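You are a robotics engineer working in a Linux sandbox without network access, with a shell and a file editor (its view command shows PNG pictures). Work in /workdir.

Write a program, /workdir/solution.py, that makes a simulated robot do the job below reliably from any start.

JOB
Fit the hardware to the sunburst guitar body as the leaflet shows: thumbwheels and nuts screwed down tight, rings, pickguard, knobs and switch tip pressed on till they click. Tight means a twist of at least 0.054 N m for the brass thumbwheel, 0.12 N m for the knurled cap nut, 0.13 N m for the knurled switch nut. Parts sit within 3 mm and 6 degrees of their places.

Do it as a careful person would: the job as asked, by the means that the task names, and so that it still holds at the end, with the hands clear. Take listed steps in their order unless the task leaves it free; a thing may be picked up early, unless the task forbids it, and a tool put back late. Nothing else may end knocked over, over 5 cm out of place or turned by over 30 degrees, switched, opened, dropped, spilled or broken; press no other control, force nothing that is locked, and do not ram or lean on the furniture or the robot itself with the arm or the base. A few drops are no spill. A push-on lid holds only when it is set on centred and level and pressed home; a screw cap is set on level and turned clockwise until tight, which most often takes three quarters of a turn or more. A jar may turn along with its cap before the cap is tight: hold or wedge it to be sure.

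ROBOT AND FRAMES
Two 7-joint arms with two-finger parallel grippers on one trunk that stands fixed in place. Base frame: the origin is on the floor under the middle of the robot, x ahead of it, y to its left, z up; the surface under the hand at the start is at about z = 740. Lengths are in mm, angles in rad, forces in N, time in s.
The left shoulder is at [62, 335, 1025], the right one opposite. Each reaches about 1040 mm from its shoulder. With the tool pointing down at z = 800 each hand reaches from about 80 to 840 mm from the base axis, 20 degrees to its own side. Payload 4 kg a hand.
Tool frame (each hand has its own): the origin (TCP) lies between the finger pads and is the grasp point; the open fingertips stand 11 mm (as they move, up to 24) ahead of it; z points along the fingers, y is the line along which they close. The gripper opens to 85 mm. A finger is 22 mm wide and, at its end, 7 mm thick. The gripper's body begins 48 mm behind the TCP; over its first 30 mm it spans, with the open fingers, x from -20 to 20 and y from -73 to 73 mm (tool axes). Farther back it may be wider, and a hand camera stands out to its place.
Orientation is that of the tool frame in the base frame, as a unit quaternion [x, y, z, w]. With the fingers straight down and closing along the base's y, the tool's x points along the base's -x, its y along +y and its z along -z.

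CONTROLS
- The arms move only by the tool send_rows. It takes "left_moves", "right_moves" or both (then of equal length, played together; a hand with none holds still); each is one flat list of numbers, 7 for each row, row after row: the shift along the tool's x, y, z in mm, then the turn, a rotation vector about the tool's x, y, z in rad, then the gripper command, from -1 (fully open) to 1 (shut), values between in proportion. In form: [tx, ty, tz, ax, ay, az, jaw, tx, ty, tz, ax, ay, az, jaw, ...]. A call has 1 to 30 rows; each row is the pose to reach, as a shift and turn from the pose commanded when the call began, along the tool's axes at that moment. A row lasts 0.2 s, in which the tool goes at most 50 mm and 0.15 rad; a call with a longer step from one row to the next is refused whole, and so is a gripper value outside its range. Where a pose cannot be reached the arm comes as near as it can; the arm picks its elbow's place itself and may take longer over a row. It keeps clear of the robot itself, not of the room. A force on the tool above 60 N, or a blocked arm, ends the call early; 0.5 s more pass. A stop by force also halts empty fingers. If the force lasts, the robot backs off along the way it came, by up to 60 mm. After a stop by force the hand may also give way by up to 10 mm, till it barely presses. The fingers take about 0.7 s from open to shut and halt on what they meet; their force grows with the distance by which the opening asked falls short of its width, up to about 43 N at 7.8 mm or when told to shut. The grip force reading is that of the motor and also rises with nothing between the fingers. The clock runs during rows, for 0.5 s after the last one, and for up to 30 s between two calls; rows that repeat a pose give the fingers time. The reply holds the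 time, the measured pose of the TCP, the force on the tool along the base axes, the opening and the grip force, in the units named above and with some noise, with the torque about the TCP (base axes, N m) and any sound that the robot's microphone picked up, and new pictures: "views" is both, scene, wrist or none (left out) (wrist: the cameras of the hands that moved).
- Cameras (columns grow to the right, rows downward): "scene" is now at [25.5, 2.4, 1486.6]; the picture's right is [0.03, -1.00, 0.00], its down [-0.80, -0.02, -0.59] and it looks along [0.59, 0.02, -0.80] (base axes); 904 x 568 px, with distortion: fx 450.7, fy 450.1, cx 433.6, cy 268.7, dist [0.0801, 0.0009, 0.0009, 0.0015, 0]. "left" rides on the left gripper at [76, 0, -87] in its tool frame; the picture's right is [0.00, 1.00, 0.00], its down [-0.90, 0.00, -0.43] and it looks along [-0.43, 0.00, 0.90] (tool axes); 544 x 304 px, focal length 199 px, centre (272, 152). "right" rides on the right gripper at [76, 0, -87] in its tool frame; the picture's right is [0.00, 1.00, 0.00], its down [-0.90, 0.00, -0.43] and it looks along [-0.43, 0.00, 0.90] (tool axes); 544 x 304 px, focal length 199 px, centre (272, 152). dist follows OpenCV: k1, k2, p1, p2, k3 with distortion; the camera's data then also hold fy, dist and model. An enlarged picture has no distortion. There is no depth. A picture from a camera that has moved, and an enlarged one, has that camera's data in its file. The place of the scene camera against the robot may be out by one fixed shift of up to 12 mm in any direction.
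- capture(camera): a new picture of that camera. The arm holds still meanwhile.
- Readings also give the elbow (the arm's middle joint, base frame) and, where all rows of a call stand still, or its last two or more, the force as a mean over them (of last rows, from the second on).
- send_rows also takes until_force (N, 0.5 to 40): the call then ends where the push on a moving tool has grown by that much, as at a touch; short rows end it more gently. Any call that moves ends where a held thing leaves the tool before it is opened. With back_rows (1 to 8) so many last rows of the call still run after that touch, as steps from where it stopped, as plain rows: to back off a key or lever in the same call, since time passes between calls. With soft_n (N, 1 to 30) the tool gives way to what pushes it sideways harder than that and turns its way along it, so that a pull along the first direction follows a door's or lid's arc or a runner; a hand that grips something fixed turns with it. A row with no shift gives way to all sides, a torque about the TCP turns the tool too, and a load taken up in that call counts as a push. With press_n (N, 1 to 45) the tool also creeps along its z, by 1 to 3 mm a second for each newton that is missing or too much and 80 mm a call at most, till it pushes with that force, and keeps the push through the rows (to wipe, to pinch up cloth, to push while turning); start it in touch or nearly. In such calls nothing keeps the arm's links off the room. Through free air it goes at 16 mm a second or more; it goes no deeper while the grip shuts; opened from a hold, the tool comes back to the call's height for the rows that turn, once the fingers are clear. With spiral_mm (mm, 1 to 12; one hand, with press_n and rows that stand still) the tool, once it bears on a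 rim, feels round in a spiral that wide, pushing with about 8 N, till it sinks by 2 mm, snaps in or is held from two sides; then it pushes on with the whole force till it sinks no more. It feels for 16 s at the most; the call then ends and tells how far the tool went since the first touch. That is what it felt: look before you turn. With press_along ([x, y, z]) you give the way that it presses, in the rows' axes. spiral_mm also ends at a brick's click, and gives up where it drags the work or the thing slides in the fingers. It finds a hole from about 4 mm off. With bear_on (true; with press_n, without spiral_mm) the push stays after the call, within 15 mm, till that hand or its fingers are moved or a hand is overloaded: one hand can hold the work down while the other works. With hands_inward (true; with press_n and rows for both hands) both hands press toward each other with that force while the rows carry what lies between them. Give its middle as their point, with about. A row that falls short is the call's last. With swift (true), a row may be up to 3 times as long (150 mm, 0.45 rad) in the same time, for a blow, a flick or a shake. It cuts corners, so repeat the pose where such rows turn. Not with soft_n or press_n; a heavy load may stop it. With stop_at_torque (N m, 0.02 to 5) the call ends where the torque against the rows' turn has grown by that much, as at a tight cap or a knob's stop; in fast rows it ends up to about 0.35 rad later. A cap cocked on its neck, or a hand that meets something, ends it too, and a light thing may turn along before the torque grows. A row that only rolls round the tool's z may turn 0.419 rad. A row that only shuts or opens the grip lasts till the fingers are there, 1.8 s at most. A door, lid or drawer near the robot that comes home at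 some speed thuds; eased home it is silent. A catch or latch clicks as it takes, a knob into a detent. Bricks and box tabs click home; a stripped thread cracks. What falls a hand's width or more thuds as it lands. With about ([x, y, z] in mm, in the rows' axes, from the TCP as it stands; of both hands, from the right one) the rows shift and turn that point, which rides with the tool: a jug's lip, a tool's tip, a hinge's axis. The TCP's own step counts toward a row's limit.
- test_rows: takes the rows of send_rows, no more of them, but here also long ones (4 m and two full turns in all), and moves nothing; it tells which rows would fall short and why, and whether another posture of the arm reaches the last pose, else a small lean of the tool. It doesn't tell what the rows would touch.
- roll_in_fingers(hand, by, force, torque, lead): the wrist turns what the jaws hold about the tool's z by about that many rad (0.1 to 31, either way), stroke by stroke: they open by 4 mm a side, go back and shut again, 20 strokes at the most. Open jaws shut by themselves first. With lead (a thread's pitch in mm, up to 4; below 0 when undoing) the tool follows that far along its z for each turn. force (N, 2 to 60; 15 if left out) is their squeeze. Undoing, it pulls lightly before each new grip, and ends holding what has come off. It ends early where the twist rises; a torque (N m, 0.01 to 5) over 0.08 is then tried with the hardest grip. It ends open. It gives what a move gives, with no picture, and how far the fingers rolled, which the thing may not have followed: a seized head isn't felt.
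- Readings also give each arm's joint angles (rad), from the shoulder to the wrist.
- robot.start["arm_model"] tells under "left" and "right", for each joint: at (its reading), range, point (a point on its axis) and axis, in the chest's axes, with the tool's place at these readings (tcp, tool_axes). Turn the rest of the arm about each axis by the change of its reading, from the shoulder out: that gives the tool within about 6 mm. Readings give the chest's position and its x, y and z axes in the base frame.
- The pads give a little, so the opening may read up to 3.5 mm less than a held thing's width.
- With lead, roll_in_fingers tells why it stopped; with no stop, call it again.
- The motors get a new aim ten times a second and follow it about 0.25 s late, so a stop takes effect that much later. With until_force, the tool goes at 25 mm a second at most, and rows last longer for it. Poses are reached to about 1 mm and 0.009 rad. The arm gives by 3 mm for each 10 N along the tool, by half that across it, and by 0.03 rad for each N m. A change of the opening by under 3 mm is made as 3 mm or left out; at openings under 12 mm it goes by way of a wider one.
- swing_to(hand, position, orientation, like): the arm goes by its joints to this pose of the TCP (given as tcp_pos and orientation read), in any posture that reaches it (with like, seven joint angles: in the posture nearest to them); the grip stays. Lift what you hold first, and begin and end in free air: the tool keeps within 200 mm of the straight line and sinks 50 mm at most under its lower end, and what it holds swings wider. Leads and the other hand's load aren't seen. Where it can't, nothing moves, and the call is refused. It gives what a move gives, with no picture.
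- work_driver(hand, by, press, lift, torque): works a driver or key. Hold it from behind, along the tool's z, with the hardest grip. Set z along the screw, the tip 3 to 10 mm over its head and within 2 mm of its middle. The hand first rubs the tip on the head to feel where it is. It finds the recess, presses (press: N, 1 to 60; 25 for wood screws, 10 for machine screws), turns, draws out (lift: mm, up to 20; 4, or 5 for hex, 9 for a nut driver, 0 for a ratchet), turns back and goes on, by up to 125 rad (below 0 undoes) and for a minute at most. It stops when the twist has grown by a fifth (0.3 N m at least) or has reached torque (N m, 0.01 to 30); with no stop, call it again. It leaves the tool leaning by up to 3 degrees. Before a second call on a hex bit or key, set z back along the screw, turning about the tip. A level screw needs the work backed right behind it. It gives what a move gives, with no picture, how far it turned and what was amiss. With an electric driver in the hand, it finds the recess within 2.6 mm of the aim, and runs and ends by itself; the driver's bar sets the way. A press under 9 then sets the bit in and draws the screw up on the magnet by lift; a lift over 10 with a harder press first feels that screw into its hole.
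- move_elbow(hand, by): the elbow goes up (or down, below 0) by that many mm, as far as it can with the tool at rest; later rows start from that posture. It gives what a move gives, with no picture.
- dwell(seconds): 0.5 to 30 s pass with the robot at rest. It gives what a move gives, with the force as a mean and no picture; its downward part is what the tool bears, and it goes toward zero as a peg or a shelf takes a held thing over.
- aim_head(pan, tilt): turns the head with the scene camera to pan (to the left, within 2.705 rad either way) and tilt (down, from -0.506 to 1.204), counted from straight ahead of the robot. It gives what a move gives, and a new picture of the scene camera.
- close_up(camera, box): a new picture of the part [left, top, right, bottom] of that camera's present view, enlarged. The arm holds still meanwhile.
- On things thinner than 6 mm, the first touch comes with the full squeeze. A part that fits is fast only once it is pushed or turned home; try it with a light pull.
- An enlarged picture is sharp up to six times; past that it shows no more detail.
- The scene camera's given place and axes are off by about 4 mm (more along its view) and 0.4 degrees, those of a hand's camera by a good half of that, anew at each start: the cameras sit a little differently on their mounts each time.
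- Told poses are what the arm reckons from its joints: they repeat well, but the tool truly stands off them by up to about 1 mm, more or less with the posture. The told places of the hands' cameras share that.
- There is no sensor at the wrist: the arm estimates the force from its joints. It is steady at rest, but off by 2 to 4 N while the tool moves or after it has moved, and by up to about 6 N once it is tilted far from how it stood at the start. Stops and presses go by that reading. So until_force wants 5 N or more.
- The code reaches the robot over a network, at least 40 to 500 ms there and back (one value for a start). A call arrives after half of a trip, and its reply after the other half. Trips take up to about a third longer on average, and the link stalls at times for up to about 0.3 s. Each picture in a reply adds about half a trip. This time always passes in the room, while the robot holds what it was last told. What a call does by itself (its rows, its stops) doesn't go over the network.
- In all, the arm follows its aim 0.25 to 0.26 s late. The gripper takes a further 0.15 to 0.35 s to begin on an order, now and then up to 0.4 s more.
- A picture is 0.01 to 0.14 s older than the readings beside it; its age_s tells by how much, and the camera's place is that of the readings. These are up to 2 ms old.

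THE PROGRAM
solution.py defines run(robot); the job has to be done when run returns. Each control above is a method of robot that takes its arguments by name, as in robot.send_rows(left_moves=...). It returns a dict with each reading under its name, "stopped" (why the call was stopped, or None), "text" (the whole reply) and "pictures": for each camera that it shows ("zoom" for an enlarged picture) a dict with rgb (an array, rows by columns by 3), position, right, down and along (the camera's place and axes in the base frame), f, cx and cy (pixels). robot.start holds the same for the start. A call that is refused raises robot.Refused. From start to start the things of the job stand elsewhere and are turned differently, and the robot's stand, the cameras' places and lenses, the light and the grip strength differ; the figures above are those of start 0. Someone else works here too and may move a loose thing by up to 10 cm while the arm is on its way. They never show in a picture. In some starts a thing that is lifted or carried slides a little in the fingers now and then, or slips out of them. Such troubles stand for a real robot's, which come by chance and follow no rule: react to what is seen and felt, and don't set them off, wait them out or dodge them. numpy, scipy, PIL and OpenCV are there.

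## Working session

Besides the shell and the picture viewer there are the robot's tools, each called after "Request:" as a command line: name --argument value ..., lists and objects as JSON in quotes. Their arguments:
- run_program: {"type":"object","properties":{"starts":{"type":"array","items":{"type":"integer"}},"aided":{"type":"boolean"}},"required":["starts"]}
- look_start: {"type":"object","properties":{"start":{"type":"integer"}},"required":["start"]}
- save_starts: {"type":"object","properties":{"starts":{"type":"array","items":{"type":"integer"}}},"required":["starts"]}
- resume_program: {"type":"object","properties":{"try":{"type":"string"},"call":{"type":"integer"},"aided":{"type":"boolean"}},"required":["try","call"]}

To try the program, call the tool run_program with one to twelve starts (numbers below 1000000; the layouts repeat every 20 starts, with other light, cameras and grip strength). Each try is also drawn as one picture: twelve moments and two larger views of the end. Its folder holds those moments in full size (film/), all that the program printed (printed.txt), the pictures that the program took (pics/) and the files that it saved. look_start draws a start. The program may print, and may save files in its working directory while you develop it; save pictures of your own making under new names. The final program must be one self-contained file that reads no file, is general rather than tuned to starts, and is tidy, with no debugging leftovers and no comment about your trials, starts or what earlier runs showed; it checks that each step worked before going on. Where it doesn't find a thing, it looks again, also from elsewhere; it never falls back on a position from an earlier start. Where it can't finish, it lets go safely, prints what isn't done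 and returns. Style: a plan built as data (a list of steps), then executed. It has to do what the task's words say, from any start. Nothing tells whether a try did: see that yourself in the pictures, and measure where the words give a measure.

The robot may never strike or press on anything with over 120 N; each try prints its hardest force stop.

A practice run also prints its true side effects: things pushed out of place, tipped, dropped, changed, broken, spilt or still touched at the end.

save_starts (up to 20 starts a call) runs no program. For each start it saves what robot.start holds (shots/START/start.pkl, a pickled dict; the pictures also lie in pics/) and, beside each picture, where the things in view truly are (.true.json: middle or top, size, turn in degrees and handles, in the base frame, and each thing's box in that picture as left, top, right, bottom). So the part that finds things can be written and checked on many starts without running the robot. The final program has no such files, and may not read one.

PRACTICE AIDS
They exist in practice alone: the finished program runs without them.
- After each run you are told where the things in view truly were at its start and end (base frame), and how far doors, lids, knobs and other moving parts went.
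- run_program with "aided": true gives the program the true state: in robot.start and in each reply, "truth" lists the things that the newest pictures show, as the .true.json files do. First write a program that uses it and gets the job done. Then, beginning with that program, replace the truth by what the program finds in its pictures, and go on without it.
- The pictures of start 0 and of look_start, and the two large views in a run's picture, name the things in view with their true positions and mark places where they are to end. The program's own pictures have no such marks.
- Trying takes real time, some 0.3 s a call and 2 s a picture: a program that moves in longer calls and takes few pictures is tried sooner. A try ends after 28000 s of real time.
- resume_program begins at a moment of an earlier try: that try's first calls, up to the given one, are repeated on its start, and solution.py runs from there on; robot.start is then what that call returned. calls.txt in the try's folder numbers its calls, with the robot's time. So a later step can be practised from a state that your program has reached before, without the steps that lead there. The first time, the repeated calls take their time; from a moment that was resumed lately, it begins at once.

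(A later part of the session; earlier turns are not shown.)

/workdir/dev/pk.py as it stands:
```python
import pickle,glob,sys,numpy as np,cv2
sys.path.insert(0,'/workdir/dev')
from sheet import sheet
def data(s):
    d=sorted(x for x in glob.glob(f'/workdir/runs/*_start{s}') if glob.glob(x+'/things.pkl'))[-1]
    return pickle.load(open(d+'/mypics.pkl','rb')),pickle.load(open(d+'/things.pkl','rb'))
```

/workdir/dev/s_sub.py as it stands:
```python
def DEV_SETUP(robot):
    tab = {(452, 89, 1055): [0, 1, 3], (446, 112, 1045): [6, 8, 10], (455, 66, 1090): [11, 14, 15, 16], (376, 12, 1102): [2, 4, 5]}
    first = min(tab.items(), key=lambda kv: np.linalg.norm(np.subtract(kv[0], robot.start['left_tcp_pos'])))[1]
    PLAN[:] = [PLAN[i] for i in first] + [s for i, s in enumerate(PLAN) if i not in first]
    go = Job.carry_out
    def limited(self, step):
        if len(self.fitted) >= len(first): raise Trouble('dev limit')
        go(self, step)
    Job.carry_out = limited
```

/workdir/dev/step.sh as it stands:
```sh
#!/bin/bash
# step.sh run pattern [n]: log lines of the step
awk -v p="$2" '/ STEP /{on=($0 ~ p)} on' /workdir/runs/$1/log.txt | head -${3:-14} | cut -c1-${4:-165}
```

```bash
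cd /workdir; cat dev/src/70_grasp.py dev/src/80_cell.py
```

```text
# ---------------------------------------------------------------- choosing grips

ACROSS = spin(np.pi / 2) @ POINT_DOWN
PITCHES = np.radians([0, *(sign * a for a in (6, 12, 18, 25, 35, 45, 55, 65, 78, 90) for sign in (-1, 1))])
PLAYS = {4.5: 0.0, 2.2: 0.3}  # room beside a part for each open finger, with what it costs
PARTING = 2.5
HOVER = 45.0

# A hold is a pair of faces on a part, x off its middle. The fingers may not go below its floor.
Hold = namedtuple("Hold", "x width low high floor reach cost")
LESSER_HOLDS = {BRIDGE: Hold(0, 5.3, 9.0, 13.2, 9.4, 10, 0.7), RING: Hold(21.6, 3.75, 0, 8, -np.inf, 10, 0.3)}

Grip = namedtuple("Grip", "cost arm grasp width play pick goal")
NO_GRIP = Grip(np.inf, *[None] * 6)


@lru_cache(maxsize=None)
def grasps(kind):
    """The ways to hold a part: costs, widths and tool poses in its frame; then costs and poses for each sideways lean.

    A long part may be taken with the tool leaning sideways, as it rights itself between the pads.
    """
    main = Hold(0, kind.width, *kind.waist, -np.inf, 40 if kind in (TAIL, BRIDGE) else 20, 0)
    sides = [np.eye(4)] if len(kind.turns) > 1 else [np.eye(4), spin(np.pi)]
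    leans = np.array([0] if kind.round else [0, -0.1, 0.1, -0.2, 0.2, -0.3, 0.3])
    ways = []
    for hold in filter(None, (main, LESSER_HOLDS.get(kind))):
        tip, tall = fingertips(hold.width), hold.high - hold.low
        middle = frame((hold.x, 0, hold.low + tall / 2))
        rolls = middle @ np.array([frame(turn=(0, lean, 0)) for lean in leans]) @ inverse(middle)
        heights = np.linspace(hold.low - 6, hold.high, 80)
        shifts = [(0, x) for x in range(-8, 9, 4)] if kind.round else [(y, 0) for y in range(-40, 41, 10)]
        for pitch, (along, aside), depth, side in product(PITCHES, shifts, np.arange(-7, 9, 0.7), sides):
            grasp = middle @ frame((0, along, 0), (pitch, 0, 0)) @ ACROSS @ frame((aside, 0, depth - tip)) @ side
            x, _, z = carry(inverse(grasp), (hold.x, along, 0) + heights[:, None] * UP).T
            held = ((np.abs(x) < 10.5) & (z < tip)) * (tall + 6) / len(heights)
            cover, deep = (held[heights >= hold.low - beyond].sum() for beyond in (0, 1))
            lowest = carry(grasp, [(-11, 0, tip), (11, 0, tip)])[:, 2].min()
            if cover > min(2.0, 0.6 * tall) and abs(along) <= hold.reach and lowest > hold.floor:
                cost = (hold.cost + max(1 - deep / min(tall + 1, 10), 0) ** 2 + 0.2 * abs(pitch)
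                        + 0.02 * abs(aside) + 0.012 * abs(along) + 0.003 * abs(depth))
                both_hold = np.abs(leans) * hold.width / 2 <= max(held.sum() - 2.8, 0)
                ways.append((cost, hold.width, grasp, np.where(both_hold, 2 * np.abs(leans), np.inf), rolls @ grasp))
    return tuple(np.array(column) for column in zip(*ways))


def lifted(tools, height):
    """Tool poses drawn back upward, in the plane of the pads."""
    tools = np.array(tools)
    tools[..., :3, 3] += height * square(UP, tools[..., :3, 1])
    return tools


def crowding(poses, points, reliefs):
    """What it costs that the gripper comes near things at these poses; infinite where it would touch them."""
    close, roomy = (clearance(poses, points, relief) for relief in reliefs)
    free = (close > 0.2) & (clearance(lifted(poses, HOVER), points, reliefs[0]) > 3)
    return np.where(free, 0.1 * np.maximum(2.5 - close, 0) ** 2 + 0.2 * (roomy < 0), np.inf)


def likeness(poses, other):
    """Which of the tool poses are much the same as the other."""
    near = np.linalg.norm(poses[..., :3, 3] - other[:3, 3], axis=-1) < 12
    return near & ((poses[..., :3, :3] * other[:3, :3]).sum((-1, -2)) > 2.9)


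def best_grip(kind, source, goal, arms, body, reliefs, failed=(), limit=np.inf):
    """The easiest way for one hand to take a part from the source to the goal, both in the body's frame.

    Picks like those of the failed grips cost more.
    """
    costs, widths, ways, extras, leaned = grasps(kind)
    goals, extras = goal @ np.array(kind.turns), np.tile(extras, len(kind.turns))
    picks, places = np.concatenate([source @ turn @ leaned for turn in kind.turns], 1), goals @ ways[:, None]
    best = NO_GRIP._replace(cost=limit)
    for arm in arms:
        taking = arm.strain(body @ picks) + extras + sum(0.4 * likeness(picks, grip.pick) for grip in failed)
        leaving = arm.strain(body @ places)
        bounds = costs + taking.min(1) + leaving.min(1)
        for i in np.argsort(bounds):
            if bounds[i] >= best.cost:
                break
            leave = leaving[i] + crowding(places[i], gripper_points(widths[i], PARTING), reliefs)
            for play, extra in PLAYS.items():
                cost = costs[i] + leave.min() + extra + taking[i]
                hopeful = cost < best.cost
                if hopeful.any():
                    cost = cost[hopeful] + crowding(picks[i, hopeful], gripper_points(widths[i], play), reliefs)
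                    if cost.min() < best.cost:
                        pick = picks[i, hopeful][cost.argmin()]
                        best = Grip(cost.min(), arm, ways[i], widths[i], play, pick, goals[leave.argmin()])
    return best if best.arm else NO_GRIP


def stages(kind, arms, body, relief):
    """Poses in which a part can be laid down on a free, flat spot that is near to both arms, upright ones first."""
    spots = carry(body, np.dstack([CHART, 0 * relief]))
    far = np.max([np.linalg.norm(spots - arm.shoulder, axis=2) for arm in arms], 0) / 100
    ways = [spin(a) for a in ([0] if kind.round else np.arange(2 * 4 // len(kind.turns)) * np.pi / 4)]
    if kind.round:
        ways += [spin(a) @ frame(turn=(np.pi / 2, 0, 0)) for a in np.arange(6) * np.pi / 3]
    for way in ways:
        outline = kind.footprint(way)
        for level in (2, 8):
            flat, busy = cv2.erode(np.float32(relief == level), np.ones((7, 7))), (relief > 8) | ~patch(BENCH)
            score, place, _ = best_match(200 * flat - far, 50 * busy, [stencil(outline, 28)])
            if score > 185:
                yield moved(way, (*place, level - kind.levels(way)[0]))


# ---------------------------------------------------------------- moving and looking round the bench

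class Cell:
    """Both arms at the bench, with what is known of the things on it. Parts' poses are in the body's frame."""

    def __init__(self, robot):
        self.link = Link(robot)
        self.arms = [Arm(self.link, "left"), Arm(self.link, "right")]
        self.scene = View(robot.start["pictures"]["scene"])
        self.body = self.body_in_scene = self.earlier_views = self.busy_arm = None
        self.loose, self.fitted, self.on_rests = [], [], []

    def reliefs(self):
        """The heights of all things on the bench, grown by a close and by a roomy margin."""
        blocks = [(np.add(box(1.5, 1.5), place), edges[:, 2].max(), 1) for place, edges in UPRIGHTS.items()]
        blocks += [(kind.footprint(pose), kind.levels(pose)[1], 0.5) for kind, pose in self.fitted]
        blocks += [(kind.footprint(pose), kind.levels(pose)[1] + 5, 2.5) for kind, pose in self.loose]
        blocks += [(kind.footprint(pose), kind.levels(pose)[0], 1) for kind, pose in self.on_rests]
        return [relief_of(blocks, grow) for grow in (1.5, 5)]

    def headroom(self, arm, poses, relief):
        points = gripper_points(arm.opening)
        if arm.load:
            points = np.vstack([points, carry(arm.load.pose, arm.load.kind.shell[::3])])
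        return clearance(inverse(self.body) @ np.array(poses), points, relief)

    def take_over(self, arm):
        """Make this the one arm at work."""
        if self.busy_arm not in (None, arm):
            self.park(self.busy_arm)
        self.busy_arm = arm

    def travel(self, arm, goal):
        """Go to a pose, straight if the way is free, else higher up and farther from the leaflet."""
        self.take_over(arm)
        reliefs = self.reliefs()

        def aside(pose, height, limit):
            x, y, z = carry(inverse(self.body), pose[:3, 3])
            return arm.posed(carry(self.body, (min(x, limit), y, max(z, height))), arm.roll(pose), pose[:3, 2])

        if self.headroom(arm, [goal], reliefs[0])[0] < 1:
            raise Trouble(f"no room for the {arm.name} hand")
        for detour in [None, (120, np.inf), (120, 90), (200, 90), (120, 20), (260, 20)]:
            poses = arm.path([aside(end, *detour) for end in (arm.pose, goal) if detour] + [goal])
            rooms = [self.headroom(arm, [arm.pose, *poses], relief) for relief in reliefs]
            if all(room.min() > min(12, room[0], room[-1]) - 1 for room in rooms):
                return arm.follow(poses)
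        raise Trouble(f"no free way for the {arm.name} arm")

    def park(self, arm):
        goal = arm.posed(np.array([380.0, 520 * arm.side, 1050]), np.clip(arm.roll_now, -2.3, 2.3))
        if self.body is None:
            arm.follow(arm.path([goal]))
        else:
            self.travel(arm, goal)
        arm.unwind()
        self.busy_arm = None

    def handiest(self, pose):
        """The arm that has to lean least to point down at a pose; the one at work if there is little in it."""
        above = carry(self.body, pose[:3, 3] + 30 * UP)
        return min(self.arms, key=lambda arm: tilt_of(arm.posed(above, 0) @ POINT_DOWN)
                   + np.linalg.norm(above - arm.shoulder) / 1e5 - 0.01 * (arm is self.busy_arm))

    def look(self, arm, points, margin, apart=45, roll=None):
        """Two close-ups of the points, given in the body's frame, from either side with the empty hand."""
        points = carry(self.body, points)
        place, relief = points.mean(0), self.reliefs()[1]
        roll = arm.roll_now if roll is None else roll
        if arm.opening < WIDE_OPEN:
            arm.jaws(WIDE_OPEN)
        ways = product((0, 0.25, 0.5, 0.8), np.arange(8) * np.pi / 4, np.linspace(-2.4, 2.4, 13), (110, 170))
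        for lean, bearing, turn, back in sorted(ways, key=lambda w: w[0] + 0.1 * abs(w[2] - roll) + w[3] / 150):
            axis = arm.posed(place + 100 * UP, turn, unit(lean * spin(bearing)[:3, 0] - UP))[:3, 2]
            centre = arm.posed(place - back * axis, turn, axis)
            stops = np.array([arm.eased(centre @ frame((-15, y, 0))) for y in (-apart, apart)])
            sight = np.vstack([np.linspace(place, carry(stop, CAMERA_AT), 30)[2:] for stop in stops])
            if (np.isfinite(arm.strain(stops)).all() and self.headroom(arm, stops, relief).min() > 12
                    and clearance(inverse(self.body), sight, FURNITURE) > 0):
                return self.pictures_from(arm, stops, points, margin)
        raise Trouble("no room to look")

    def pictures_from(self, arm, stops, points, margin):
        views = []
        for stop in sorted(stops, key=lambda stop: gap(stop, arm.pose)[0]):
            self.travel(arm, stop)
            views.append(arm.picture(points, margin))
        return views

    def scene_views(self):
        """The left and the right half of the bench from the scene camera, with the arms out of the way."""
        if self.busy_arm:
            self.park(self.busy_arm)
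        seen = inverse(self.scene.camera) @ self.body_in_scene
        return [View(self.link.close_up("scene", self.scene.box_round(carry(seen, block((-190, 300), ys, (0, 40))), 55)))
                for ys in ((0, 540), (-560, 0))]

    def hand_views(self):
        """The left and the right half of the bench from the hands' cameras."""
        views = []
        for arm in self.arms:
            above = arm.posed(carry(self.body, (70, 290 * arm.side, 380)), 0)
            views += self.pictures_from(arm, [above], carry(self.body, [(70, 290 * arm.side, 0)]), 1000)
        return views

    def find_body(self):
        """Find the body with the scene camera, turning the head if need be."""
        for aim in [None, (0.0, 0.9), (0.3, 0.8), (-0.3, 0.8)]:
            if aim:
                self.scene = View(self.link.call("aim_head", pan=aim[0], tilt=aim[1])["pictures"]["scene"])
            whole = View(self.link.close_up("scene", [0, 0, *self.scene.rgb.shape[1::-1]]))
            self.body_in_scene = rough = spot_body(whole)
            self.earlier_views = self.scene_views()
            guesses = [moved(rough, rise * UP) @ spin(turn) for rise in (-12, -4, 4, 12) for turn in (-0.05, 0, 0.05)]
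            self.body_in_scene, support = search(BODY_EDGES, self.earlier_views, guesses, lattice(36, 1.5), 1.3,
                                                 [3, 3, 6, 0.007, 0.007, 0.02], keep=4)
            if support > 0.55:
                self.body = frame((*self.body_in_scene[:2, 3], TABLE), (0, 0, turn_of(self.body_in_scene)[2]))
                return
        raise Trouble("the guitar body was not found")

    def calibrate(self, arm):
        """Measure how the hand's camera sits, and where exactly the body lies."""
        for x in (-20, -45, 5):
            spots = [(x - 15, 140, FACE), (x, 30, FACE), (x + 25, -70, FACE)][::arm.side]
            views = []
            for spot, roll in zip(carry(self.body, spots), np.copysign(1, arm.roll_now) * np.array([2.4, 0.3, -1.8])):
                views += self.pictures_from(arm, [arm.posed(spot + 75 * UP, roll)], spot[None], 105)
            mount, body, support = calibrate(views, self.body)
            if support > 0.6:
                arm.mount, self.body = mount, body
                return
        raise Trouble(f"the {arm.name} hand's camera does not make out the body")
```

```bash
cd /workdir; cat dev/src/90_job.py; cat dev/tail.py dev/s_none.py dev/mk_setup.py
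```

```text
# ---------------------------------------------------------------- the work

Thread = namedtuple("Thread", "pitch grip")
THREADS = {WHEEL: Thread(0.8, -0.3), CAP: Thread(1.0, 3.5), NUT: Thread(1.0, 2.2)}  # grip: fingertips over its home
SHALLOW_SEATS = (CAP, NUT)
STRADDLES = {RING: 76, WASHER: 20}  # openings for pressing a part down round what stands in its hole
STROKE = 4.4
SPARE_TURNS = 1.0
TIGHT_TORQUE = 0.22
DROP = 3.0  # how far the fingertips may stand out under a part that is laid down
ATTEMPTS = 14


class Step(namedtuple("Step", "kind spot heading let_go home finish")):
    """Set a part on a spot of the body. It is let go at one height over the face and ends at another."""

    def seat(self, height):
        return frame((*self.spot, FACE + height), (0, 0, self.heading))


class Job(Cell):
    def __init__(self, robot, plan):
        super().__init__(robot)
        self.todo = list(plan)
        self.taken_from = None
        self.failed_grips, self.seat_in_use = [], False

    def prepare(self):
        for arm in self.arms:
            self.persist(self.park, arm)
        self.persist(self.find_body)
        self.survey(self.earlier_views)
        for arm in self.arms:
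            self.persist(self.calibrate, arm)

    def persist(self, action, *arguments):
        """Do something, and after a mishap try it twice more."""
        for _ in range(2):
            try:
                return action(*arguments)
            except Trouble as trouble:
                print(f"Trying again: {trouble}")
                self.recover()
        return action(*arguments)

    def survey(self, views=None, wanted=None, ruled_out=(), by_hand=False):
        """Note where those parts of the remaining steps seem to lie that are not accounted for."""
        missing = Counter(step.kind for step in self.todo) - Counter(part.kind for part in self.loose)
        if not missing:
            return
        views = views or (self.hand_views() if by_hand else self.scene_views())
        sight = (views, views, self.body) if by_hand else (views, self.earlier_views, self.body_in_scene)
        if missing[wanted]:
            self.loose[:0] = spot_parts(*sight, [wanted], self.on_rests + self.loose + ruled_out)
            missing[wanted] -= 1
        kinds = sorted(missing.elements(), key=PLAINEST_FIRST.index)
        self.loose += spot_parts(*sight, kinds, self.on_rests + self.loose)

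    def measure(self, part):
        """The exact pose of a part that seems to lie near a pose, and the pictures' support; None if it isn't there."""
        kind, arm = part.kind, self.handiest(part.pose)
        points = carry(part.pose, kind.shell)
        floors = {0, 2, 8, FACE - CAVITY_DEPTH, FACE} & set(FURNITURE[patch(kind.footprint(part.pose), 18)]) or {0}
        floors |= set(np.arange(FACE, FACE + 27, 4)) if FACE in floors else set()
        place, heading = kind.middle(self.body @ part.pose), np.arctan2(*(self.body @ part.pose)[:2, 1] * [-1, 1])

        def fit(sort, upset):
            rests = {8 + REST_RISE} if 8 in floors and sort in ON_RESTS else set()
            return locate(sort, views, place, heading, TABLE + np.array(sorted(floors | rests)), upset)

        views = self.look(arm, points, 24)
        pose, support = fit(kind, 1)
        if support < 0.5 or tilt_of(pose) > 0.7:
            views += self.look(arm, points, 24, apart=75, roll=arm.roll_now - np.copysign(1.6, arm.roll_now))
            pose, support = fit(kind, 2)
        rivals = {other for other in PLAINEST_FIRST if other.colour == kind.colour and other.round == kind.round}
        if support < 0.36 or (support < 0.6 and any(fit(other, 0)[1] > support + 0.05 for other in rivals - {kind})):
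            return None
        return inverse(self.body) @ pose, support

    def find(self, kind):
        """Find and measure a loose part of this kind, looking again and from elsewhere if need be."""
        ruled_out = []
        for attempt in range(8):
            self.survey(wanted=kind, ruled_out=ruled_out, by_hand=attempt >= 5)
            part = next(part for part in self.loose if part.kind is kind)
            found = self.measure(part)
            self.loose = [other for other in self.loose if other is not part and (found or attempt == 0)]
            if found:
                pose, support = found
                covered = patch(kind.footprint(pose), 3)
                self.loose = [other for other in self.loose if not read_chart(covered, other.pose[:3, 3])]
                return Part(kind, pose), support
            ruled_out = [] if attempt == 4 else ruled_out + [part]
        raise Trouble(f"the {kind.name} was not found")

    def plan_move(self, part, seat):
        """A grip that takes the part to its seat, or first to a spot from which that is clearly easier."""
        reliefs = self.reliefs()

        def grip_for(source, goal, limit=np.inf):
            return best_grip(part.kind, source, goal, self.arms, self.body, reliefs, self.failed_grips, limit)

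        direct = best = grip_for(part.pose, seat)
        limit = direct.cost - 0.6
        for stage in stages(part.kind, self.arms, self.body, reliefs[0]) if limit > 0.4 else ():
            onward = grip_for(stage, seat, limit)
            relay = onward.arm and grip_for(part.pose, moved(stage, DROP * UP), limit - onward.cost)
            if relay and relay.arm:
                best, limit = relay, relay.cost + onward.cost - 0.3
        if best is NO_GRIP:
            raise Trouble(f"no way to take hold of the {part.kind.name}")
        return best, best is direct

    def pick(self, part, support, grip):
        kind, arm = part.kind, grip.arm
        pose, tool = self.body @ part.pose, self.body @ grip.pick
        self.take_over(arm)
        arm.jaws(grip.width + 2 * grip.play)
        self.travel(arm, arm.eased(lifted(tool, HOVER)))
        view = arm.picture(carry(pose, kind.shell), 12)
        now, still = search(kind.edges, [view], [pose], lattice(4, 0.6), 0.6, [0.7, 0.7, 0.3, 0.005, 0.005, kind.yaw / 5])
        if still < 0.6 * support:
            raise Trouble(f"the {kind.name} is no longer where it was")
        tool = moved(tool, (kind.middle(now) - kind.middle(pose)) * [1, 1, 0])
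        arm.line(lifted(tool, 28), 8)
        if kind.height < 5 and clearance(grip.pick, gripper_points(grip.width), FURNITURE) < 1.5:
            arm.line(moved(tool, -4 * UP), 1.2, until_force=6)  # a thin part is taken with the fingertips on its floor
        else:
            arm.line(tool, 2.5, until_force=8)
        if (arm.pose - tool)[2, 3] > 2.5:
            raise Trouble(f"the fingers met something over the {kind.name}")
        arm.jaws(0)
        if not -4 < arm.reading("gripper_width") - grip.width < 2:
            raise Trouble(f"the fingers did not close on the {kind.name}")
        if not arm.pulls_free():
            raise Trouble(f"the {kind.name} is stuck")
        arm.load, self.taken_from = Load(kind, inverse(grip.grasp), grip.width), grip.pick @ inverse(grip.grasp)
        if kind in ON_RESTS and abs(kind.levels(part.pose)[0] - 8 - REST_RISE) < 2.5:
            self.on_rests.append(part)
        arm.rise(35)

    def check_load(self, arm):
        """Measure how the part sits in the fingers."""
        kind, pose = arm.load.kind, arm.pose @ arm.load.pose
        view = arm.picture(carry(pose, kind.shell), 12)
        pose, support = refit_held(kind, view, arm.pose @ arm.load.pose)
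        if support > 0.25:
            arm.load = arm.load._replace(pose=inverse(arm.pose) @ pose)

    def let_go(self, arm):
        width, arm.load = arm.load.width, None
        arm.jaws(width + 2 * PARTING)
        arm.rise(45)

    def lay_down(self, arm, goal):
        kind = arm.load.kind
        self.travel(arm, arm.eased(moved(self.body @ goal @ inverse(arm.load.pose), 40 * UP)))
        self.check_load(arm)
        tool = self.body @ goal @ inverse(arm.load.pose)
        arm.line(moved(tool, 14 * UP), 8)
        arm.line(moved(tool, -(DROP + 0.5) * UP), 1.5, until_force=6)
        self.loose.insert(0, Part(kind, goal))
        self.on_rests = [part for part in self.on_rests if gap(part.pose, goal)[0] > 5]
        self.let_go(arm)

    def fetch(self, step):
        """Take a part for the step in a grip that reaches its seat. Returns the arm and the part's turn on the seat."""
        for _ in range(4):
            part, support = self.find(step.kind)
            grip = None
            try:
                grip, direct = self.plan_move(part, step.seat(step.let_go))
                self.pick(part, support, grip)
            except Trouble:
                self.loose.append(part)
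                self.failed_grips += [grip] if grip else []
                raise
            if direct:
                return grip.arm, inverse(step.seat(step.let_go)) @ grip.goal
            self.lay_down(grip.arm, grip.goal)
        raise Trouble(f"the {step.kind.name} could not be brought to its seat")

    def landmarks(self, step):
        """The edges that show round a step's seat, in the seat's frame."""
        edges = np.vstack([BODY_EDGES, *(posed_edges(kind.edges, pose) for kind, pose in self.fitted)])
        cover = relief_of([(kind.footprint(pose), kind.levels(pose)[1], 0) for kind, pose in self.fitted])
        seat = step.seat(step.let_go)
        near = read_chart(patch(step.kind.footprint(seat), 3), edges)
        return posed_edges(edges[near & (edges[:, 2] > read_chart(cover, edges) - 0.3)], inverse(seat))

    def insert(self, arm, step, turn):
        """Line the held part up with its seat by sight and lower it there. Tells whether it went on."""
        kind, marks = step.kind, self.landmarks(step)
        expected = self.body @ step.seat(step.let_go)
        tool = expected @ turn @ inverse(arm.load.pose)
        stops = [arm.eased(moved(tool @ frame((-15, side * (38 + kind.width / 2), -30)), 45 * UP)) for side in (-1, 1)]
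        views = self.pictures_from(arm, stops, carry(expected, marks[:, :3]), 10)
        seat, support = search(marks, views, [expected], lattice(6, 0.4, (-1, 0, 1)), 0.4,
                               [1, 1, 0.5, 1e-4, 1e-4, kind.yaw / 8])
        if support < 0.3:
            raise Trouble(f"the seat of the {kind.name} is not to be seen")
        self.body = moved(self.body, (seat - expected)[:3, 3] * [1, 1, 0])
        self.check_load(arm)
        tool, entry = seat @ turn @ inverse(arm.load.pose), marks[:, 2].max()
        shallow = kind in SHALLOW_SEATS
        self.travel(arm, arm.eased(moved(tool, (entry + 22) * UP)))
        arm.creep_to(tool, entry + np.array([12, 7, 3]))
        self.seat_in_use = True
        arm.line(moved(tool, 0.35 * (arm.pose - tool)[:3, 3] * [1, 1, 0] - 4 * shallow * UP), 1.2, until_force=7)
        if shallow or (arm.pose - tool)[2, 3] > 2.7:
            arm.send(np.zeros((8, 6)), press_n=9, spiral_mm=4, press_along=(-arm.pose[2, :3]).tolist())
        if (arm.pose - tool)[2, 3] < 3.5 or not arm.pulls_free():
            return True
        arm.rise(30)
        return False

    def place(self, step):
        arm, turn = self.fetch(step)
        self.link.sounds.clear()
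        if not any(self.insert(arm, step, turn) for _ in range(3)):
            raise Trouble(f"the {step.kind.name} does not go onto its seat")
        self.let_go(arm)

    def inspect(self, step):
        """The pose of the part on the step's seat, or None if it isn't there or is askew."""
        kind, seat = step.kind, step.seat(step.home)
        edges = kind.edges[kind.edges[:, 2] >= -step.home]
        views = self.look(self.handiest(seat), carry(seat, edges[:, :3]), 12)
        shifts = lattice(4, 0.5, np.arange(-1, step.let_go - step.home + 3, 0.7))
        pose, support = search(edges, views, [self.body @ seat], shifts, 0.5, [1, 1, 1, 0.01, 0.01, kind.yaw / 3])
        pose = inverse(self.body) @ pose
        if support > (0.38 if kind.round else 0.5) and np.linalg.norm((pose - seat)[:2, 3]) < 4.5 and gap(pose, seat)[1] < 0.1:
            return pose
        return None

    def screw(self, step, pose):
        """Turn the part down its whole thread, till the hardest grip slips on it. Tells whether it resists a twist."""
        kind, arm, thread = step.kind, self.busy_arm, THREADS[step.kind]
        spot = carry(self.body, (*pose[:2, 3], FACE + step.home + thread.grip))
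        axis = arm.posed(spot + fingertips(kind.width) * UP, 0)[:3, 2]
        start, opening = arm.posed(spot - fingertips(kind.width) * axis, STROKE / 2, axis), kind.width + 8
        self.travel(arm, arm.eased(moved(start, 40 * UP)))
        arm.jaws(opening)
        arm.creep_to(start, (28, 20))
        if arm.line(start, 2.5, until_force=8) and gap(arm.pose, start)[0] > 2.5:
            raise Trouble(f"the fingers met something over the {kind.name}")

        def strokes(angles, opening, push=0.0):
            return [(0, 0, push, 0, 0, angle, opening) for angle in angles]

        turns = (min(pose[2, 3] - FACE + 2, step.let_go) - step.home) / thread.pitch + SPARE_TURNS
        for stroke in range(int(np.ceil(turns * 2 * np.pi / STROKE))):
            if gap(arm.pose, start)[0] > 1:
                arm.line(start, 2)
            push = 1.0 * (stroke == 0)
            arm.send(strokes([0], 0) + strokes(np.linspace(0, STROKE, 14), 0, push)
                     + strokes(np.linspace(STROKE, 0, 12), opening, push) + strokes([0], opening))
        resists = False
        for _ in range(3):
            arm.jaws(0)
            held = arm.reading("gripper_width") > kind.width - 5
            resists = held and arm.send(strokes(np.linspace(0.07, 0.7, 10), 0), stop_at_torque=TIGHT_TORQUE)
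            if resists or not held:
                break
        arm.jaws(opening)
        arm.rise(45)
        return resists

    def press(self, step, pose):
        """Push straight down on the part with the fingertips. Tells whether it has clicked."""
        kind, arm, opening = step.kind, self.busy_arm, STRADDLES.get(step.kind, 0)
        tip = frame(pose[:3, 3] + (kind.height + fingertips(opening)) * UP, (0, 0, step.heading))
        headings = np.arange(0, 6.2, 0.5 if kind.round else np.pi)
        tools = self.body @ tip @ np.array([spin(heading) for heading in headings]) @ POINT_DOWN
        tool = min(tools, key=lambda tool: abs(arm.roll(tool) - np.clip(arm.roll_now, -1.4, 1.4)))
        self.travel(arm, arm.eased(moved(tool, 30 * UP)))
        arm.jaws(opening)
        tool = arm.eased(tool)
        for force in (30, 40):
            arm.creep_to(tool, (14, 8, 4))
            arm.line(moved(tool, -0.55 * force * UP), 0.8, until_force=force)
            clicked = step.finish is None or any(re.search("snap|click", sound) for sound in self.link.sounds)
            if clicked:
                break
        arm.rise(45)
        return clicked

    def recover(self):
        """Get the working hand clear, put back what it still holds, and park it."""
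        for _ in range(3):
            arm = self.busy_arm
            try:
                if arm:
                    if not arm.load:
                        arm.jaws(min(round(arm.reading("gripper_width")) + 8, WIDE_OPEN))
                    arm.rise(np.clip(TABLE + 125 - arm.pose[2, 3], 0, 60))
                    if arm.load:
                        self.lay_down(arm, self.taken_from)
                    self.park(arm)
                return
            except Trouble as trouble:
                print(f"While getting clear: {trouble}")

    def carry_out(self, step):
        """Do one step, making good what goes wrong on the way."""
        self.failed_grips, self.seat_in_use, finished = [], False, False
        self.earlier_views = self.persist(self.scene_views)
        for _ in range(ATTEMPTS):
            try:
                pose = self.inspect(step) if self.seat_in_use else None
                if pose is None:
                    if self.seat_in_use:
                        self.loose.insert(0, Part(step.kind, step.seat(step.let_go)))
                    self.seat_in_use, finished = False, step.finish is None
                    self.place(step)
                elif finished and pose[2, 3] < FACE + step.home + 1.8:
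                    self.fitted.append(Part(step.kind, step.seat(step.home)))
                    return
                else:
                    finished = (step.finish or Job.press)(self, step, pose)
            except Trouble as trouble:
                print(f"{step.kind.name}: {trouble}")
                self.recover()
        raise Trouble(f"the {step.kind.name} could not be fitted")


CROSSWISE = np.pi / 2

PLAN = [
    *(Step(WHEEL, spot, 0, 8.0, 3.0, Job.screw) for spot in POSTS),
    Step(TAIL, (0, 151), CROSSWISE, 3.0, 2.0, None),
    Step(BRIDGE, (0, 101), CROSSWISE, 8.0, 7.0, None),
    *(Step(CAP, spot, 0, 20.1, 14.0, Job.screw) for spot in STUDS),
    *(Step(PICKUP, spot, CROSSWISE, -8.5, -11.0, None) for spot in CAVITIES),
    *(Step(RING, spot, CROSSWISE, 2.5, 0.0, Job.press) for spot in CAVITIES),
    Step(GUARD, (-74, -49), 0, 8.3, 6.0, Job.press),
    *(Step(kind, spot, 0, 4.0, 2.3, Job.press) for kind, spot in zip((BLACK, GOLD, GOLD), POTS)),
    Step(WASHER, SWITCH, 0, 3.5, 0.2, None),
    Step(NUT, SWITCH, 0, 8.7, 1.7, Job.screw),
    Step(TIP, SWITCH, 0, 21.0, 19.0, Job.press),
]


def run(robot):
    job = Job(robot, PLAN)
    try:
        job.prepare()
        while job.todo:
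            job.carry_out(job.todo[0])
            job.todo.pop(0)
    except Trouble as trouble:
        print(f"Stopped: {trouble}. Not fitted: {', '.join(step.kind.name for step in job.todo)}.")
    job.recover()


# ======================================================================== DEV ONLY
import os, pickle, sys, time, traceback
np.set_printoptions(precision=2, suppress=True, linewidth=220)
class D: watch = False; n = 0; log = None; job = None; fits = []; truth = {}; t0 = time.time()
def log(*a):
    D.log.write('[%d %.0fs] ' % (D.n, D.job.link.state['t'] if D.job else 0) + ' '.join(('%.2f' % x if isinstance(x, (float, np.floating)) else str(x)) for x in a) + '\n'); D.log.flush()
def brief(p): return '%s t%.0f' % (p[:3, 3].round(1), np.degrees(tilt_of(p)))
_call = Link.call
def call(self, control, **a):
    D.n += 1; r = _call(self, control, **a)
    for p in (r.get('pictures') or {}).values(): p['n'] = D.n
    for t in r.get('truth') or []:
        if 'centre' in t: D.truth.setdefault(D.n, []).append(t)
    h = next((k[:-6] for k in a if k.endswith('_moves')), None)
    odd = [l[:150] for l in r['text'].split('\n') if l.startswith(('heard', 'stopped')) or 'reach' in l or 'spiral' in l or 'touch' in l]
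    opts = {k: v for k, v in a.items() if not k.endswith('_moves')}
    if h and D.watch and len(a[h + '_moves']) == 28 * 7 and not opts:
        q = getattr(self.robot, 'capture')(camera=h); D.n += 1; tcp = np.array(r[h + '_tcp_pos'])
        T = [t for t in q.get('truth') or [] if 'centre' in t and t['size'][1] < 22 and np.hypot(*(tcp - t['centre'])[:2]) < 8]
        log('    stroke', tcp, [(t['centre'], t['yaw']) for t in T][:1])
    odd = [l.replace('stopped in row', 'stop').replace('(right hand)', '').replace('(left hand)', '').replace('tool went since the first touch', '').replace('out of reach, approached as far as the arm can', 'OOR')[:(130 if 'reach' in l else 60)] for l in odd]
    if h and (odd or set(opts) - {'until_force'} or opts.get('until_force') == 7 or opts.get('until_force', 0) > 20): log('   ', h[0], '%s%s' % ((list(opts)[0][:5], list(opts.values())[0]) if opts else ('', '')), np.array(r[h + '_tcp_pos']), 'F', r[h + '_ft_force'], 'w', r[h + '_gripper_width'], 'el', round(r[h + '_elbow'][2]), odd or '')
    return r
Link.call = call
_vinit = View.__init__
def vinit(self, picture, *a, **k): _vinit(self, picture, *a, **k); self.n = picture.get('n', 0)
View.__init__ = vinit
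def vsave(v): return dict(n=v.n, f=v.f, centre=v.centre, told=v.told, camera=v.camera)
def wrapfit(name, show):
    f = globals()[name]
    def g(*a, **k):
        t = time.time(); r = f(*a, **k)
        sv = lambda x: vsave(x) if isinstance(x, View) else x.name if isinstance(x, Kind) else [sv(y) for y in x] if isinstance(x, (list, tuple)) else x
        D.fits.append((name, D.n, sv(a), k, sv(r), sys._getframe(1).f_code.co_name)); pickle.dump((D.fits, D.truth), open('fits.pkl', 'wb'))
        s = show(a, r)
        if s: log('  ', name, s, '%.0fs' % (time.time() - t))
        return r
    globals()[name] = g
_search = search
def search(*a, **k):
    who = sys._getframe(1).f_code.co_name; r = _search(*a, **k)
    if who in ('pick', 'insert', 'inspect', 'find_body'):
        D.fits.append(('search', D.n, [a[0].astype('f4'), [vsave(v) for v in a[1]], a[2]], k, r, who))
        log('  ', who, 'shift', (r[0] - a[2][0])[:3, 3], 'turn', np.degrees(turn_of(inverse(a[2][0]) @ r[0])).round(1), 'sup', r[1])
    return r
wrapfit('locate', lambda a, r: '%s %s off %s sup %.2f' % (a[0].name, brief(r[0]), (a[0].middle(r[0]) - a[2]).round(0), r[1]))
wrapfit('refit_held', lambda a, r: 'd %s turn %s sup %.2f' % ((inverse(a[2]) @ r[0])[:3, 3], np.degrees(turn_of(inverse(a[2]) @ r[0])).round(1), r[1]))
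wrapfit('calibrate', lambda a, r: 'mount %s %s body %s %.1f sup %.2f' % (r[0][:3, 3], (1e3 * turn_of(r[0])).round(0), r[1][:3, 3], 1e3 * turn_of(r[1])[2], r[2]))
wrapfit('spot_parts', lambda a, r: ' '.join('%s%s' % (p.kind.name.replace('switch ', '')[:5], p.pose[:2, 3].round().astype(int)) for p in r))
_plan = Job.plan_move
def plan_move(self, part, seat):
    t = time.time(); g, d = _plan(self, part, seat); tl = lambda p: np.degrees(tilt_of(p @ POINT_DOWN))
    log('   plan', 'direct' if d else 'RELAY ' + brief(g.goal), g.arm.name, 'cost', g.cost, 'w %.0f/%.0f' % (g.width, g.play), 'tips', carry(g.grasp, (0, 0, fingertips(g.width))).round(1), 'pitch %.0f pick tilt %.0f' % (tl(g.grasp), tl(g.pick)), '%.0fs' % (time.time() - t)); return g, d
Job.plan_move = plan_move
_tinit = Trouble.__init__
def tinit(self, *a): _tinit(self, *a); log('!! TROUBLE', str(a[0])[:200])
Trouble.__init__ = tinit
_carry_out = Job.carry_out
def carry_out(self, step):
    log('STEP', step.kind.name, step.spot, 'real %.0f' % (time.time() - D.t0))
    pickle.dump(dict(n=D.n, body=self.body, bis=self.body_in_scene, mounts=[a.mount for a in self.arms], loose=[(k.name, p) for k, p in self.loose]), open('state%02d.pkl' % len(self.fitted), 'wb'))
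    _carry_out(self, step)
Job.carry_out = carry_out
_jinit = Job.__init__
def jinit(self, robot, plan): _jinit(self, robot, plan); D.job = self
Job.__init__ = jinit
_run = run
def run(robot):
    D.log = open('log.txt', 'w')
    try:
        DEV_SETUP(robot); _run(robot); log('END left', len(D.job.todo), 'real %.0f' % (time.time() - D.t0))
    except Exception:
        log(traceback.format_exc()); print(traceback.format_exc()[-400:])
    pickle.dump((D.fits, D.truth), open('fits.pkl', 'wb'))
def DEV_SETUP(robot): pass
# usage: mk_setup.py "0:0,1,2 3:6,7" -> s_sub.py ; each start does only those plan steps (others stay known as loose)
import sys,pickle
tab={}
for item in sys.argv[1].split():
    s,steps=item.split(':')
    st=pickle.load(open(f'/workdir/shots/{s}/start.pkl','rb'))
    tab[tuple(round(v) for v in st['left_tcp_pos'])]=[int(x) for x in steps.split(',') if x]
open('/workdir/dev/s_sub.py','w').write('''def DEV_SETUP(robot):
    tab = %r
    first = min(tab.items(), key=lambda kv: np.linalg.norm(np.subtract(kv[0], robot.start['left_tcp_pos'])))[1]
    PLAN[:] = [PLAN[i] for i in first] + [s for i, s in enumerate(PLAN) if i not in first]
    go = Job.carry_out
    def limited(self, step):
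        if len(self.fitted) >= len(first): raise Trouble('dev limit')
        go(self, step)
    Job.carry_out = limited
''' % tab)
```

```bash
cd /workdir; ls runs | tail -30; for s in 2 5 1; do echo "== $s"; dev/step.sh 019_start$s "pickguard" 26 200; done
```

```text
013_start4
014_start0
014_start12
014_start3
014_start9
015_start12
016_start0
016_start10
016_start14
016_start16
016_start17
016_start4
016_start7
016_start9
017_start4
018_start15
018_start4
018_start9
019_start1
019_start11
019_start13
019_start15
019_start17
019_start18
019_start19
019_start2
019_start3
019_start5
019_start6
019_start8
== 2
[485 1232s] STEP pickguard (-74, -49) real 2269
[492 1243s]    locate pickguard [655.6 333.5 756.2] t5 off [ 2. -1.  1.] sup 0.80 6s
[492 1243s]    plan direct left cost 0.46 w 44/4 tips [ 0.  -0.   0.8] pitch 0 pick tilt 5 5s
[495 1254s]    pick shift [0.16 0.23 0.14] turn [-0. -0. -0.] sup 0.80
[498 1261s] !! TROUBLE the fingers did not close on the pickguard
[506 1276s]    locate pickguard [633.4 331.2 755. ] t0 off [-22.  -2.  -1.] sup 0.78 7s
[506 1276s]    plan direct left cost 0.40 w 44/4 tips [ 0.  -0.   0.8] pitch 0 pick tilt 0 1s
[509 1283s]    pick shift [-0.03 -0.06  0.11] turn [-0.2  0.  -0.1] sup 0.72
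[512 1290s] !! TROUBLE the fingers did not close on the pickguard
[520 1305s]    locate pickguard [621.  331.3 755.3] t19 off [-13.   0.   0.] sup 0.84 4s
[520 1305s] !! TROUBLE no way to take hold of the pickguard
[527 1334s]    locate pickguard [621.  331.3 755.5] t19 off [-0. -0.  0.] sup 0.85 12s
[527 1334s] !! TROUBLE no way to take hold of the pickguard
[534 1366s]    locate pickguard [621.2 331.2 755. ] t19 off [ 0. -0. -0.] sup 0.86 11s
[534 1366s] !! TROUBLE no way to take hold of the pickguard
[541 1398s]    locate pickguard [620.9 331.4 755.3] t19 off [-0.  0.  0.] sup 0.85 13s
[541 1398s] !! TROUBLE no way to take hold of the pickguard
[548 1423s]    locate pickguard [620.8 331.2 755. ] t19 off [-0. -0. -0.] sup 0.86 6s
[548 1423s] !! TROUBLE no way to take hold of the pickguard
[555 1449s]    locate pickguard [620.9 331.1 754.8] t19 off [ 0. -0. -0.] sup 0.85 8s
[555 1449s] !! TROUBLE no way to take hold of the pickguard
[562 1476s]    locate pickguard [620.9 331.3 755.2] t19 off [-0.  0.  0.] sup 0.86 4s
[562 1476s] !! TROUBLE no way to take hold of the pickguard
[569 1501s]    locate pickguard [621.  331.3 754.5] t19 off [ 0. -0. -1.] sup 0.86 13s
[569 1501s] !! TROUBLE no way to take hold of the pickguard
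[576 1530s]    locate pickguard [621.1 331.6 755.6] t19 off [0. 0. 1.] sup 0.86 8s
== 5
[493 1478s] STEP pickguard (-74, -49) real 2539
[501 1491s]    locate pickguard [677.9 218.8 756.4] t5 off [1. 0. 1.] sup 0.85 16s
[501 1491s]    plan direct left cost 0.50 w 44/4 tips [ 0.  -0.   0.8] pitch 0 pick tilt 5 16s
[504 1503s]    pick shift [-0.47  0.1   0.16] turn [-0.1  0.   0.1] sup 0.82
[507 1511s] !! TROUBLE the fingers did not close on the pickguard
[515 1529s]    locate pickguard [699.6 219.  755. ] t0 off [22.  0. -1.] sup 0.81 14s
[515 1529s]    plan direct left cost 0.41 w 44/4 tips [ 0.  -0.   0.8] pitch 0 pick tilt 0 1s
[518 1536s]    pick shift [-0.37 -0.55  0.22] turn [-0.3  0.   0.1] sup 0.76
[527 1556s]    insert shift [ 0.64 -0.72  0.59] turn [ 0.  -0.   0.5] sup 0.76
[528 1556s]    refit_held d [ 0.26 -0.13  0.  ] turn [-0.1  0.1  0.4] sup 0.74 1s
[533 1567s]     l until7 [ 477.7 -200.5  817.5] F [-1.0, 1.5, -2.2] w 44.90 el 1217 
[540 1578s]    inspect shift [-0.06  0.39  0.77] turn [ 0.1 -0.1  0.1] sup 0.77
[546 1596s]     l until30 [ 478.4 -199.9  816.9] F [-6.0, 8.1, 20.0] w 0.00 el 1217 ['heard: snap']
[552 1606s]    inspect shift [-0.87  0.4  -0.56] turn [ 0.2 -0.6  0.2] sup 0.72
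== 1
[480 1331s] STEP pickguard (-74, -49) real 2273
[489 1347s]    locate pickguard [715.7 224.9 757.4] t6 off [ 3. -1.  2.] sup 0.83 7s
[489 1347s]    plan direct left cost 0.65 w 44/4 tips [ 0.  -0.   0.8] pitch 0 pick tilt 6 6s
[492 1359s]    pick shift [-0.59  0.1  -0.04] turn [0. 0. 0.] sup 0.83
[495 1366s] !! TROUBLE the fingers did not close on the pickguard
[503 1383s]    locate pickguard [736.1 225.6 755.2] t0 off [21.  1. -2.] sup 0.84 6s
[503 1383s]    plan direct left cost 0.54 w 44/4 tips [ 0.  -0.   0.8] pitch 0 pick tilt 0 0s
[506 1390s]    pick shift [0.2  0.11 0.15] turn [-0.1  0.  -0.2] sup 0.81
[515 1409s]    insert shift [ 0.12 -0.41 -0.08] turn [-0.  0. -0.] sup 0.74
[516 1409s]    refit_held d [ 0.15 -0.25 -0.  ] turn [-0.   0.   0.3] sup 0.75 2s
[521 1420s]     l until7 [ 528.4 -199.5  815.9] F [-0.9, -0.5, 1.5] w 44.80 el 1166 
[528 1430s]    inspect shift [-0.85 -0.28  0.55] turn [0.  0.1 0.5] sup 0.74
[534 1448s]     l until30 [ 527.9 -200.5  818.4] F [-4.1, 4.9, 22.6] w 0.00 el 1163 
[538 1460s]     l until40 [ 528.3 -199.9  817.6] F [-7.7, 8.4, 27.3] w 0.00 el 1162 ['heard: snap']
[544 1469s]    inspect shift [-0.5  -0.14  0.04] turn [-0.  -0.6  0.2] sup 0.74
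```

```bash
cd /workdir; cat dev/runview.py dev/exp_head.py dev/load.py dev/truth.py; ls runs/019_start2 | head -40
```

```text
from load import *
import json
KIND={k.name:k for k in PLAINEST_FIRST}
class Run:
    def __init__(s,name):
        s.d=sorted(glob.glob(f'/workdir/runs/*{name}'))[-1]; s.fits,s.truth=pickle.load(open(s.d+'/fits.pkl','rb'))
    def rgb(s,n):
        N=[int(l.split()[0]) for l in open(s.d+'/calls.txt') if 'close_up' in l]; F=sorted(glob.glob(s.d+'/pics/*_zoom.png'),key=lambda f:int(f.split('/')[-1].split('_')[0])); N=N[len(N)-len(F):]
        f=F[N.index(n)]; return cv2.imread(f)[:,:,::-1].copy()
    def view(s,v):
        V=View.__new__(View); V.__dict__.update(v); V.rgb=s.rgb(v['n']); V.smooth=cv2.GaussianBlur(20*np.sqrt(V.rgb.astype(np.float32)+8),(0,0),0.8); return V
    def un(s,x):
        if isinstance(x,dict) and 'told' in x: return s.view(x)
        if isinstance(x,str): return KIND.get(x,x)
        if isinstance(x,list): return [s.un(y) for y in x]
        return x
    def get(s,name,n=None,who=None):
        return [(f[1],s.un(f[2]),f[3],s.un(f[4])) for f in s.fits if f[0]==name and (n is None or f[1]==n) and (who is None or f[5]==who)]
    def state(s,i): return pickle.load(open(f'{s.d}/state{i:02d}.pkl','rb'))
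def crop(view,ims,pts,m=60,size=420):
    c=view.project(pts); lo=c.min(0)-m; hi=c.max(0)+m; mid=(lo+hi)/2; h=max(hi-lo)/2
    out=[]
    for im in ims:
        k=im.shape[1]/view.rgb.shape[1]; z=size/(2*h*k); M=np.float32([[z,0,size/2-z*k*mid[0]],[0,z,size/2-z*k*mid[1]]]); out.append(cv2.warpAffine(im,M,(size,size),flags=cv2.INTER_AREA))
    return out
import numpy as np, re
from scipy.spatial.transform import Rotation
np.set_printoptions(precision=1,suppress=True)
def run(robot):
    S=dict(robot.start); H='right'
    def P(): return np.array(S[H+'_tcp_pos'])
    def R(): return Rotation.from_quat(S[H+'_orientation']).as_matrix()
    def send(rows,jaw=1,tag=None,**k):
        r=robot.send_rows(**{H+'_moves':[float(v) for x in rows for v in (*(list(x)+[0]*6)[:6],jaw)]},**k); S.update(r)
        if tag: print(tag,P(),np.array(S[H+'_ft_force']),S[H+'_gripper_width'],[l[:75].replace('the right tool went since the first touch','went').replace('(right hand)','') for l in r['text'].split('\n') if l.startswith(('heard','stopped')) or 'touch' in l])
        return r
    def to(p,pace,jaw=1,tag=None,**k):
        d=R().T@(np.array(p)-P()); n=min(27,int(np.linalg.norm(d)/pace)+1)
        return send([d*min(1,(i+1)/n) for i in range(n+2)],jaw,tag,**k)
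import glob,sys,os
sys.path.insert(0,'/workdir/dev')
from pk import *
def _src(pats):
    for f in sorted(glob.glob('/workdir/dev/src/*.py')):
        exec(compile(open(f).read(),f,'exec'),globals())
_src(None)
np.set_printoptions(precision=2,suppress=True,linewidth=200)
def mk(p,mount=np.eye(4)): return View(p,p.get('tool'),mount)
def over(view,edges,pose,scale=1.5,col=(0,255,0),im=None):
    if im is None: im=cv2.resize(view.rgb[:,:,::-1],None,fx=scale,fy=scale,interpolation=cv2.INTER_CUBIC)
    seen=inverse(view.camera)@pose; u,_=drawn(in_sight(edges,seen),seen,view)
    for p in u:
        if np.abs(p).max()<3000: cv2.circle(im,tuple(int(q) for q in np.round(((p+0.5)*scale-0.5)*16)),12,col,-1,cv2.LINE_AA,4)
    return im
def ortho(view,pose,z,xr,yr,res):
    X,Y=np.meshgrid(np.arange(xr[1],xr[0],-res),np.arange(yr[1],yr[0],-res),indexing='ij')
    return view.sample(view.rgb,view.project(carry(pose,np.dstack([X,Y,0*X+z]))))[:,:,::-1].copy()
def grid(im,xr,yr,res,step):
    for x in range(int(np.ceil(xr[0]/step))*step,int(xr[1]),step): r=int(round((xr[1]-x)/res)); cv2.line(im,(0,r),(im.shape[1],r),(0,0,255),1); cv2.putText(im,str(x),(2,r-2),0,.4,(0,255,255))
    for y in range(int(np.ceil(yr[0]/step))*step,int(yr[1]),step): c=int(round((yr[1]-y)/res)); cv2.line(im,(c,0),(c,im.shape[0]),(0,0,255),1); cv2.putText(im,str(y),(c+2,12),0,.4,(0,255,255))
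    return im
_data=data
def data(s):
    P,T=_data(s)
    for h in('left','right'):
        L=[p for p in P.values() if p['cam']==h]
        D=[p['position']-carry(p['tool'],CAMERA_AT) for p in L]; m=np.mean(D,0)
        for p,d in zip(L,D): p['tool']=moved(p['tool'],d-m)
    return P,T
import json,glob,numpy as np
def load(f):
    t=json.load(open(f))
    if isinstance(t,dict): t=[v for v in t.values() if isinstance(v,list) and v and isinstance(v[0],dict)]; t=t[0] if t else []
    return t
def things(s):
    T={}
    for f in glob.glob(f'/workdir/shots/{s}/pics/*.true.json'):
        for x in load(f): T[(x['name'],tuple(x.get('centre',x.get('top',[0]))))]=x
    return list(T.values())
calls.txt
film
film.png
fits.pkl
log.txt
pics
printed.txt
solution.py
state00.pkl
state01.pkl
state02.pkl
state03.pkl
state04.pkl
state05.pkl
state06.pkl
state07.pkl
state08.pkl
state09.pkl
state10.pkl
```

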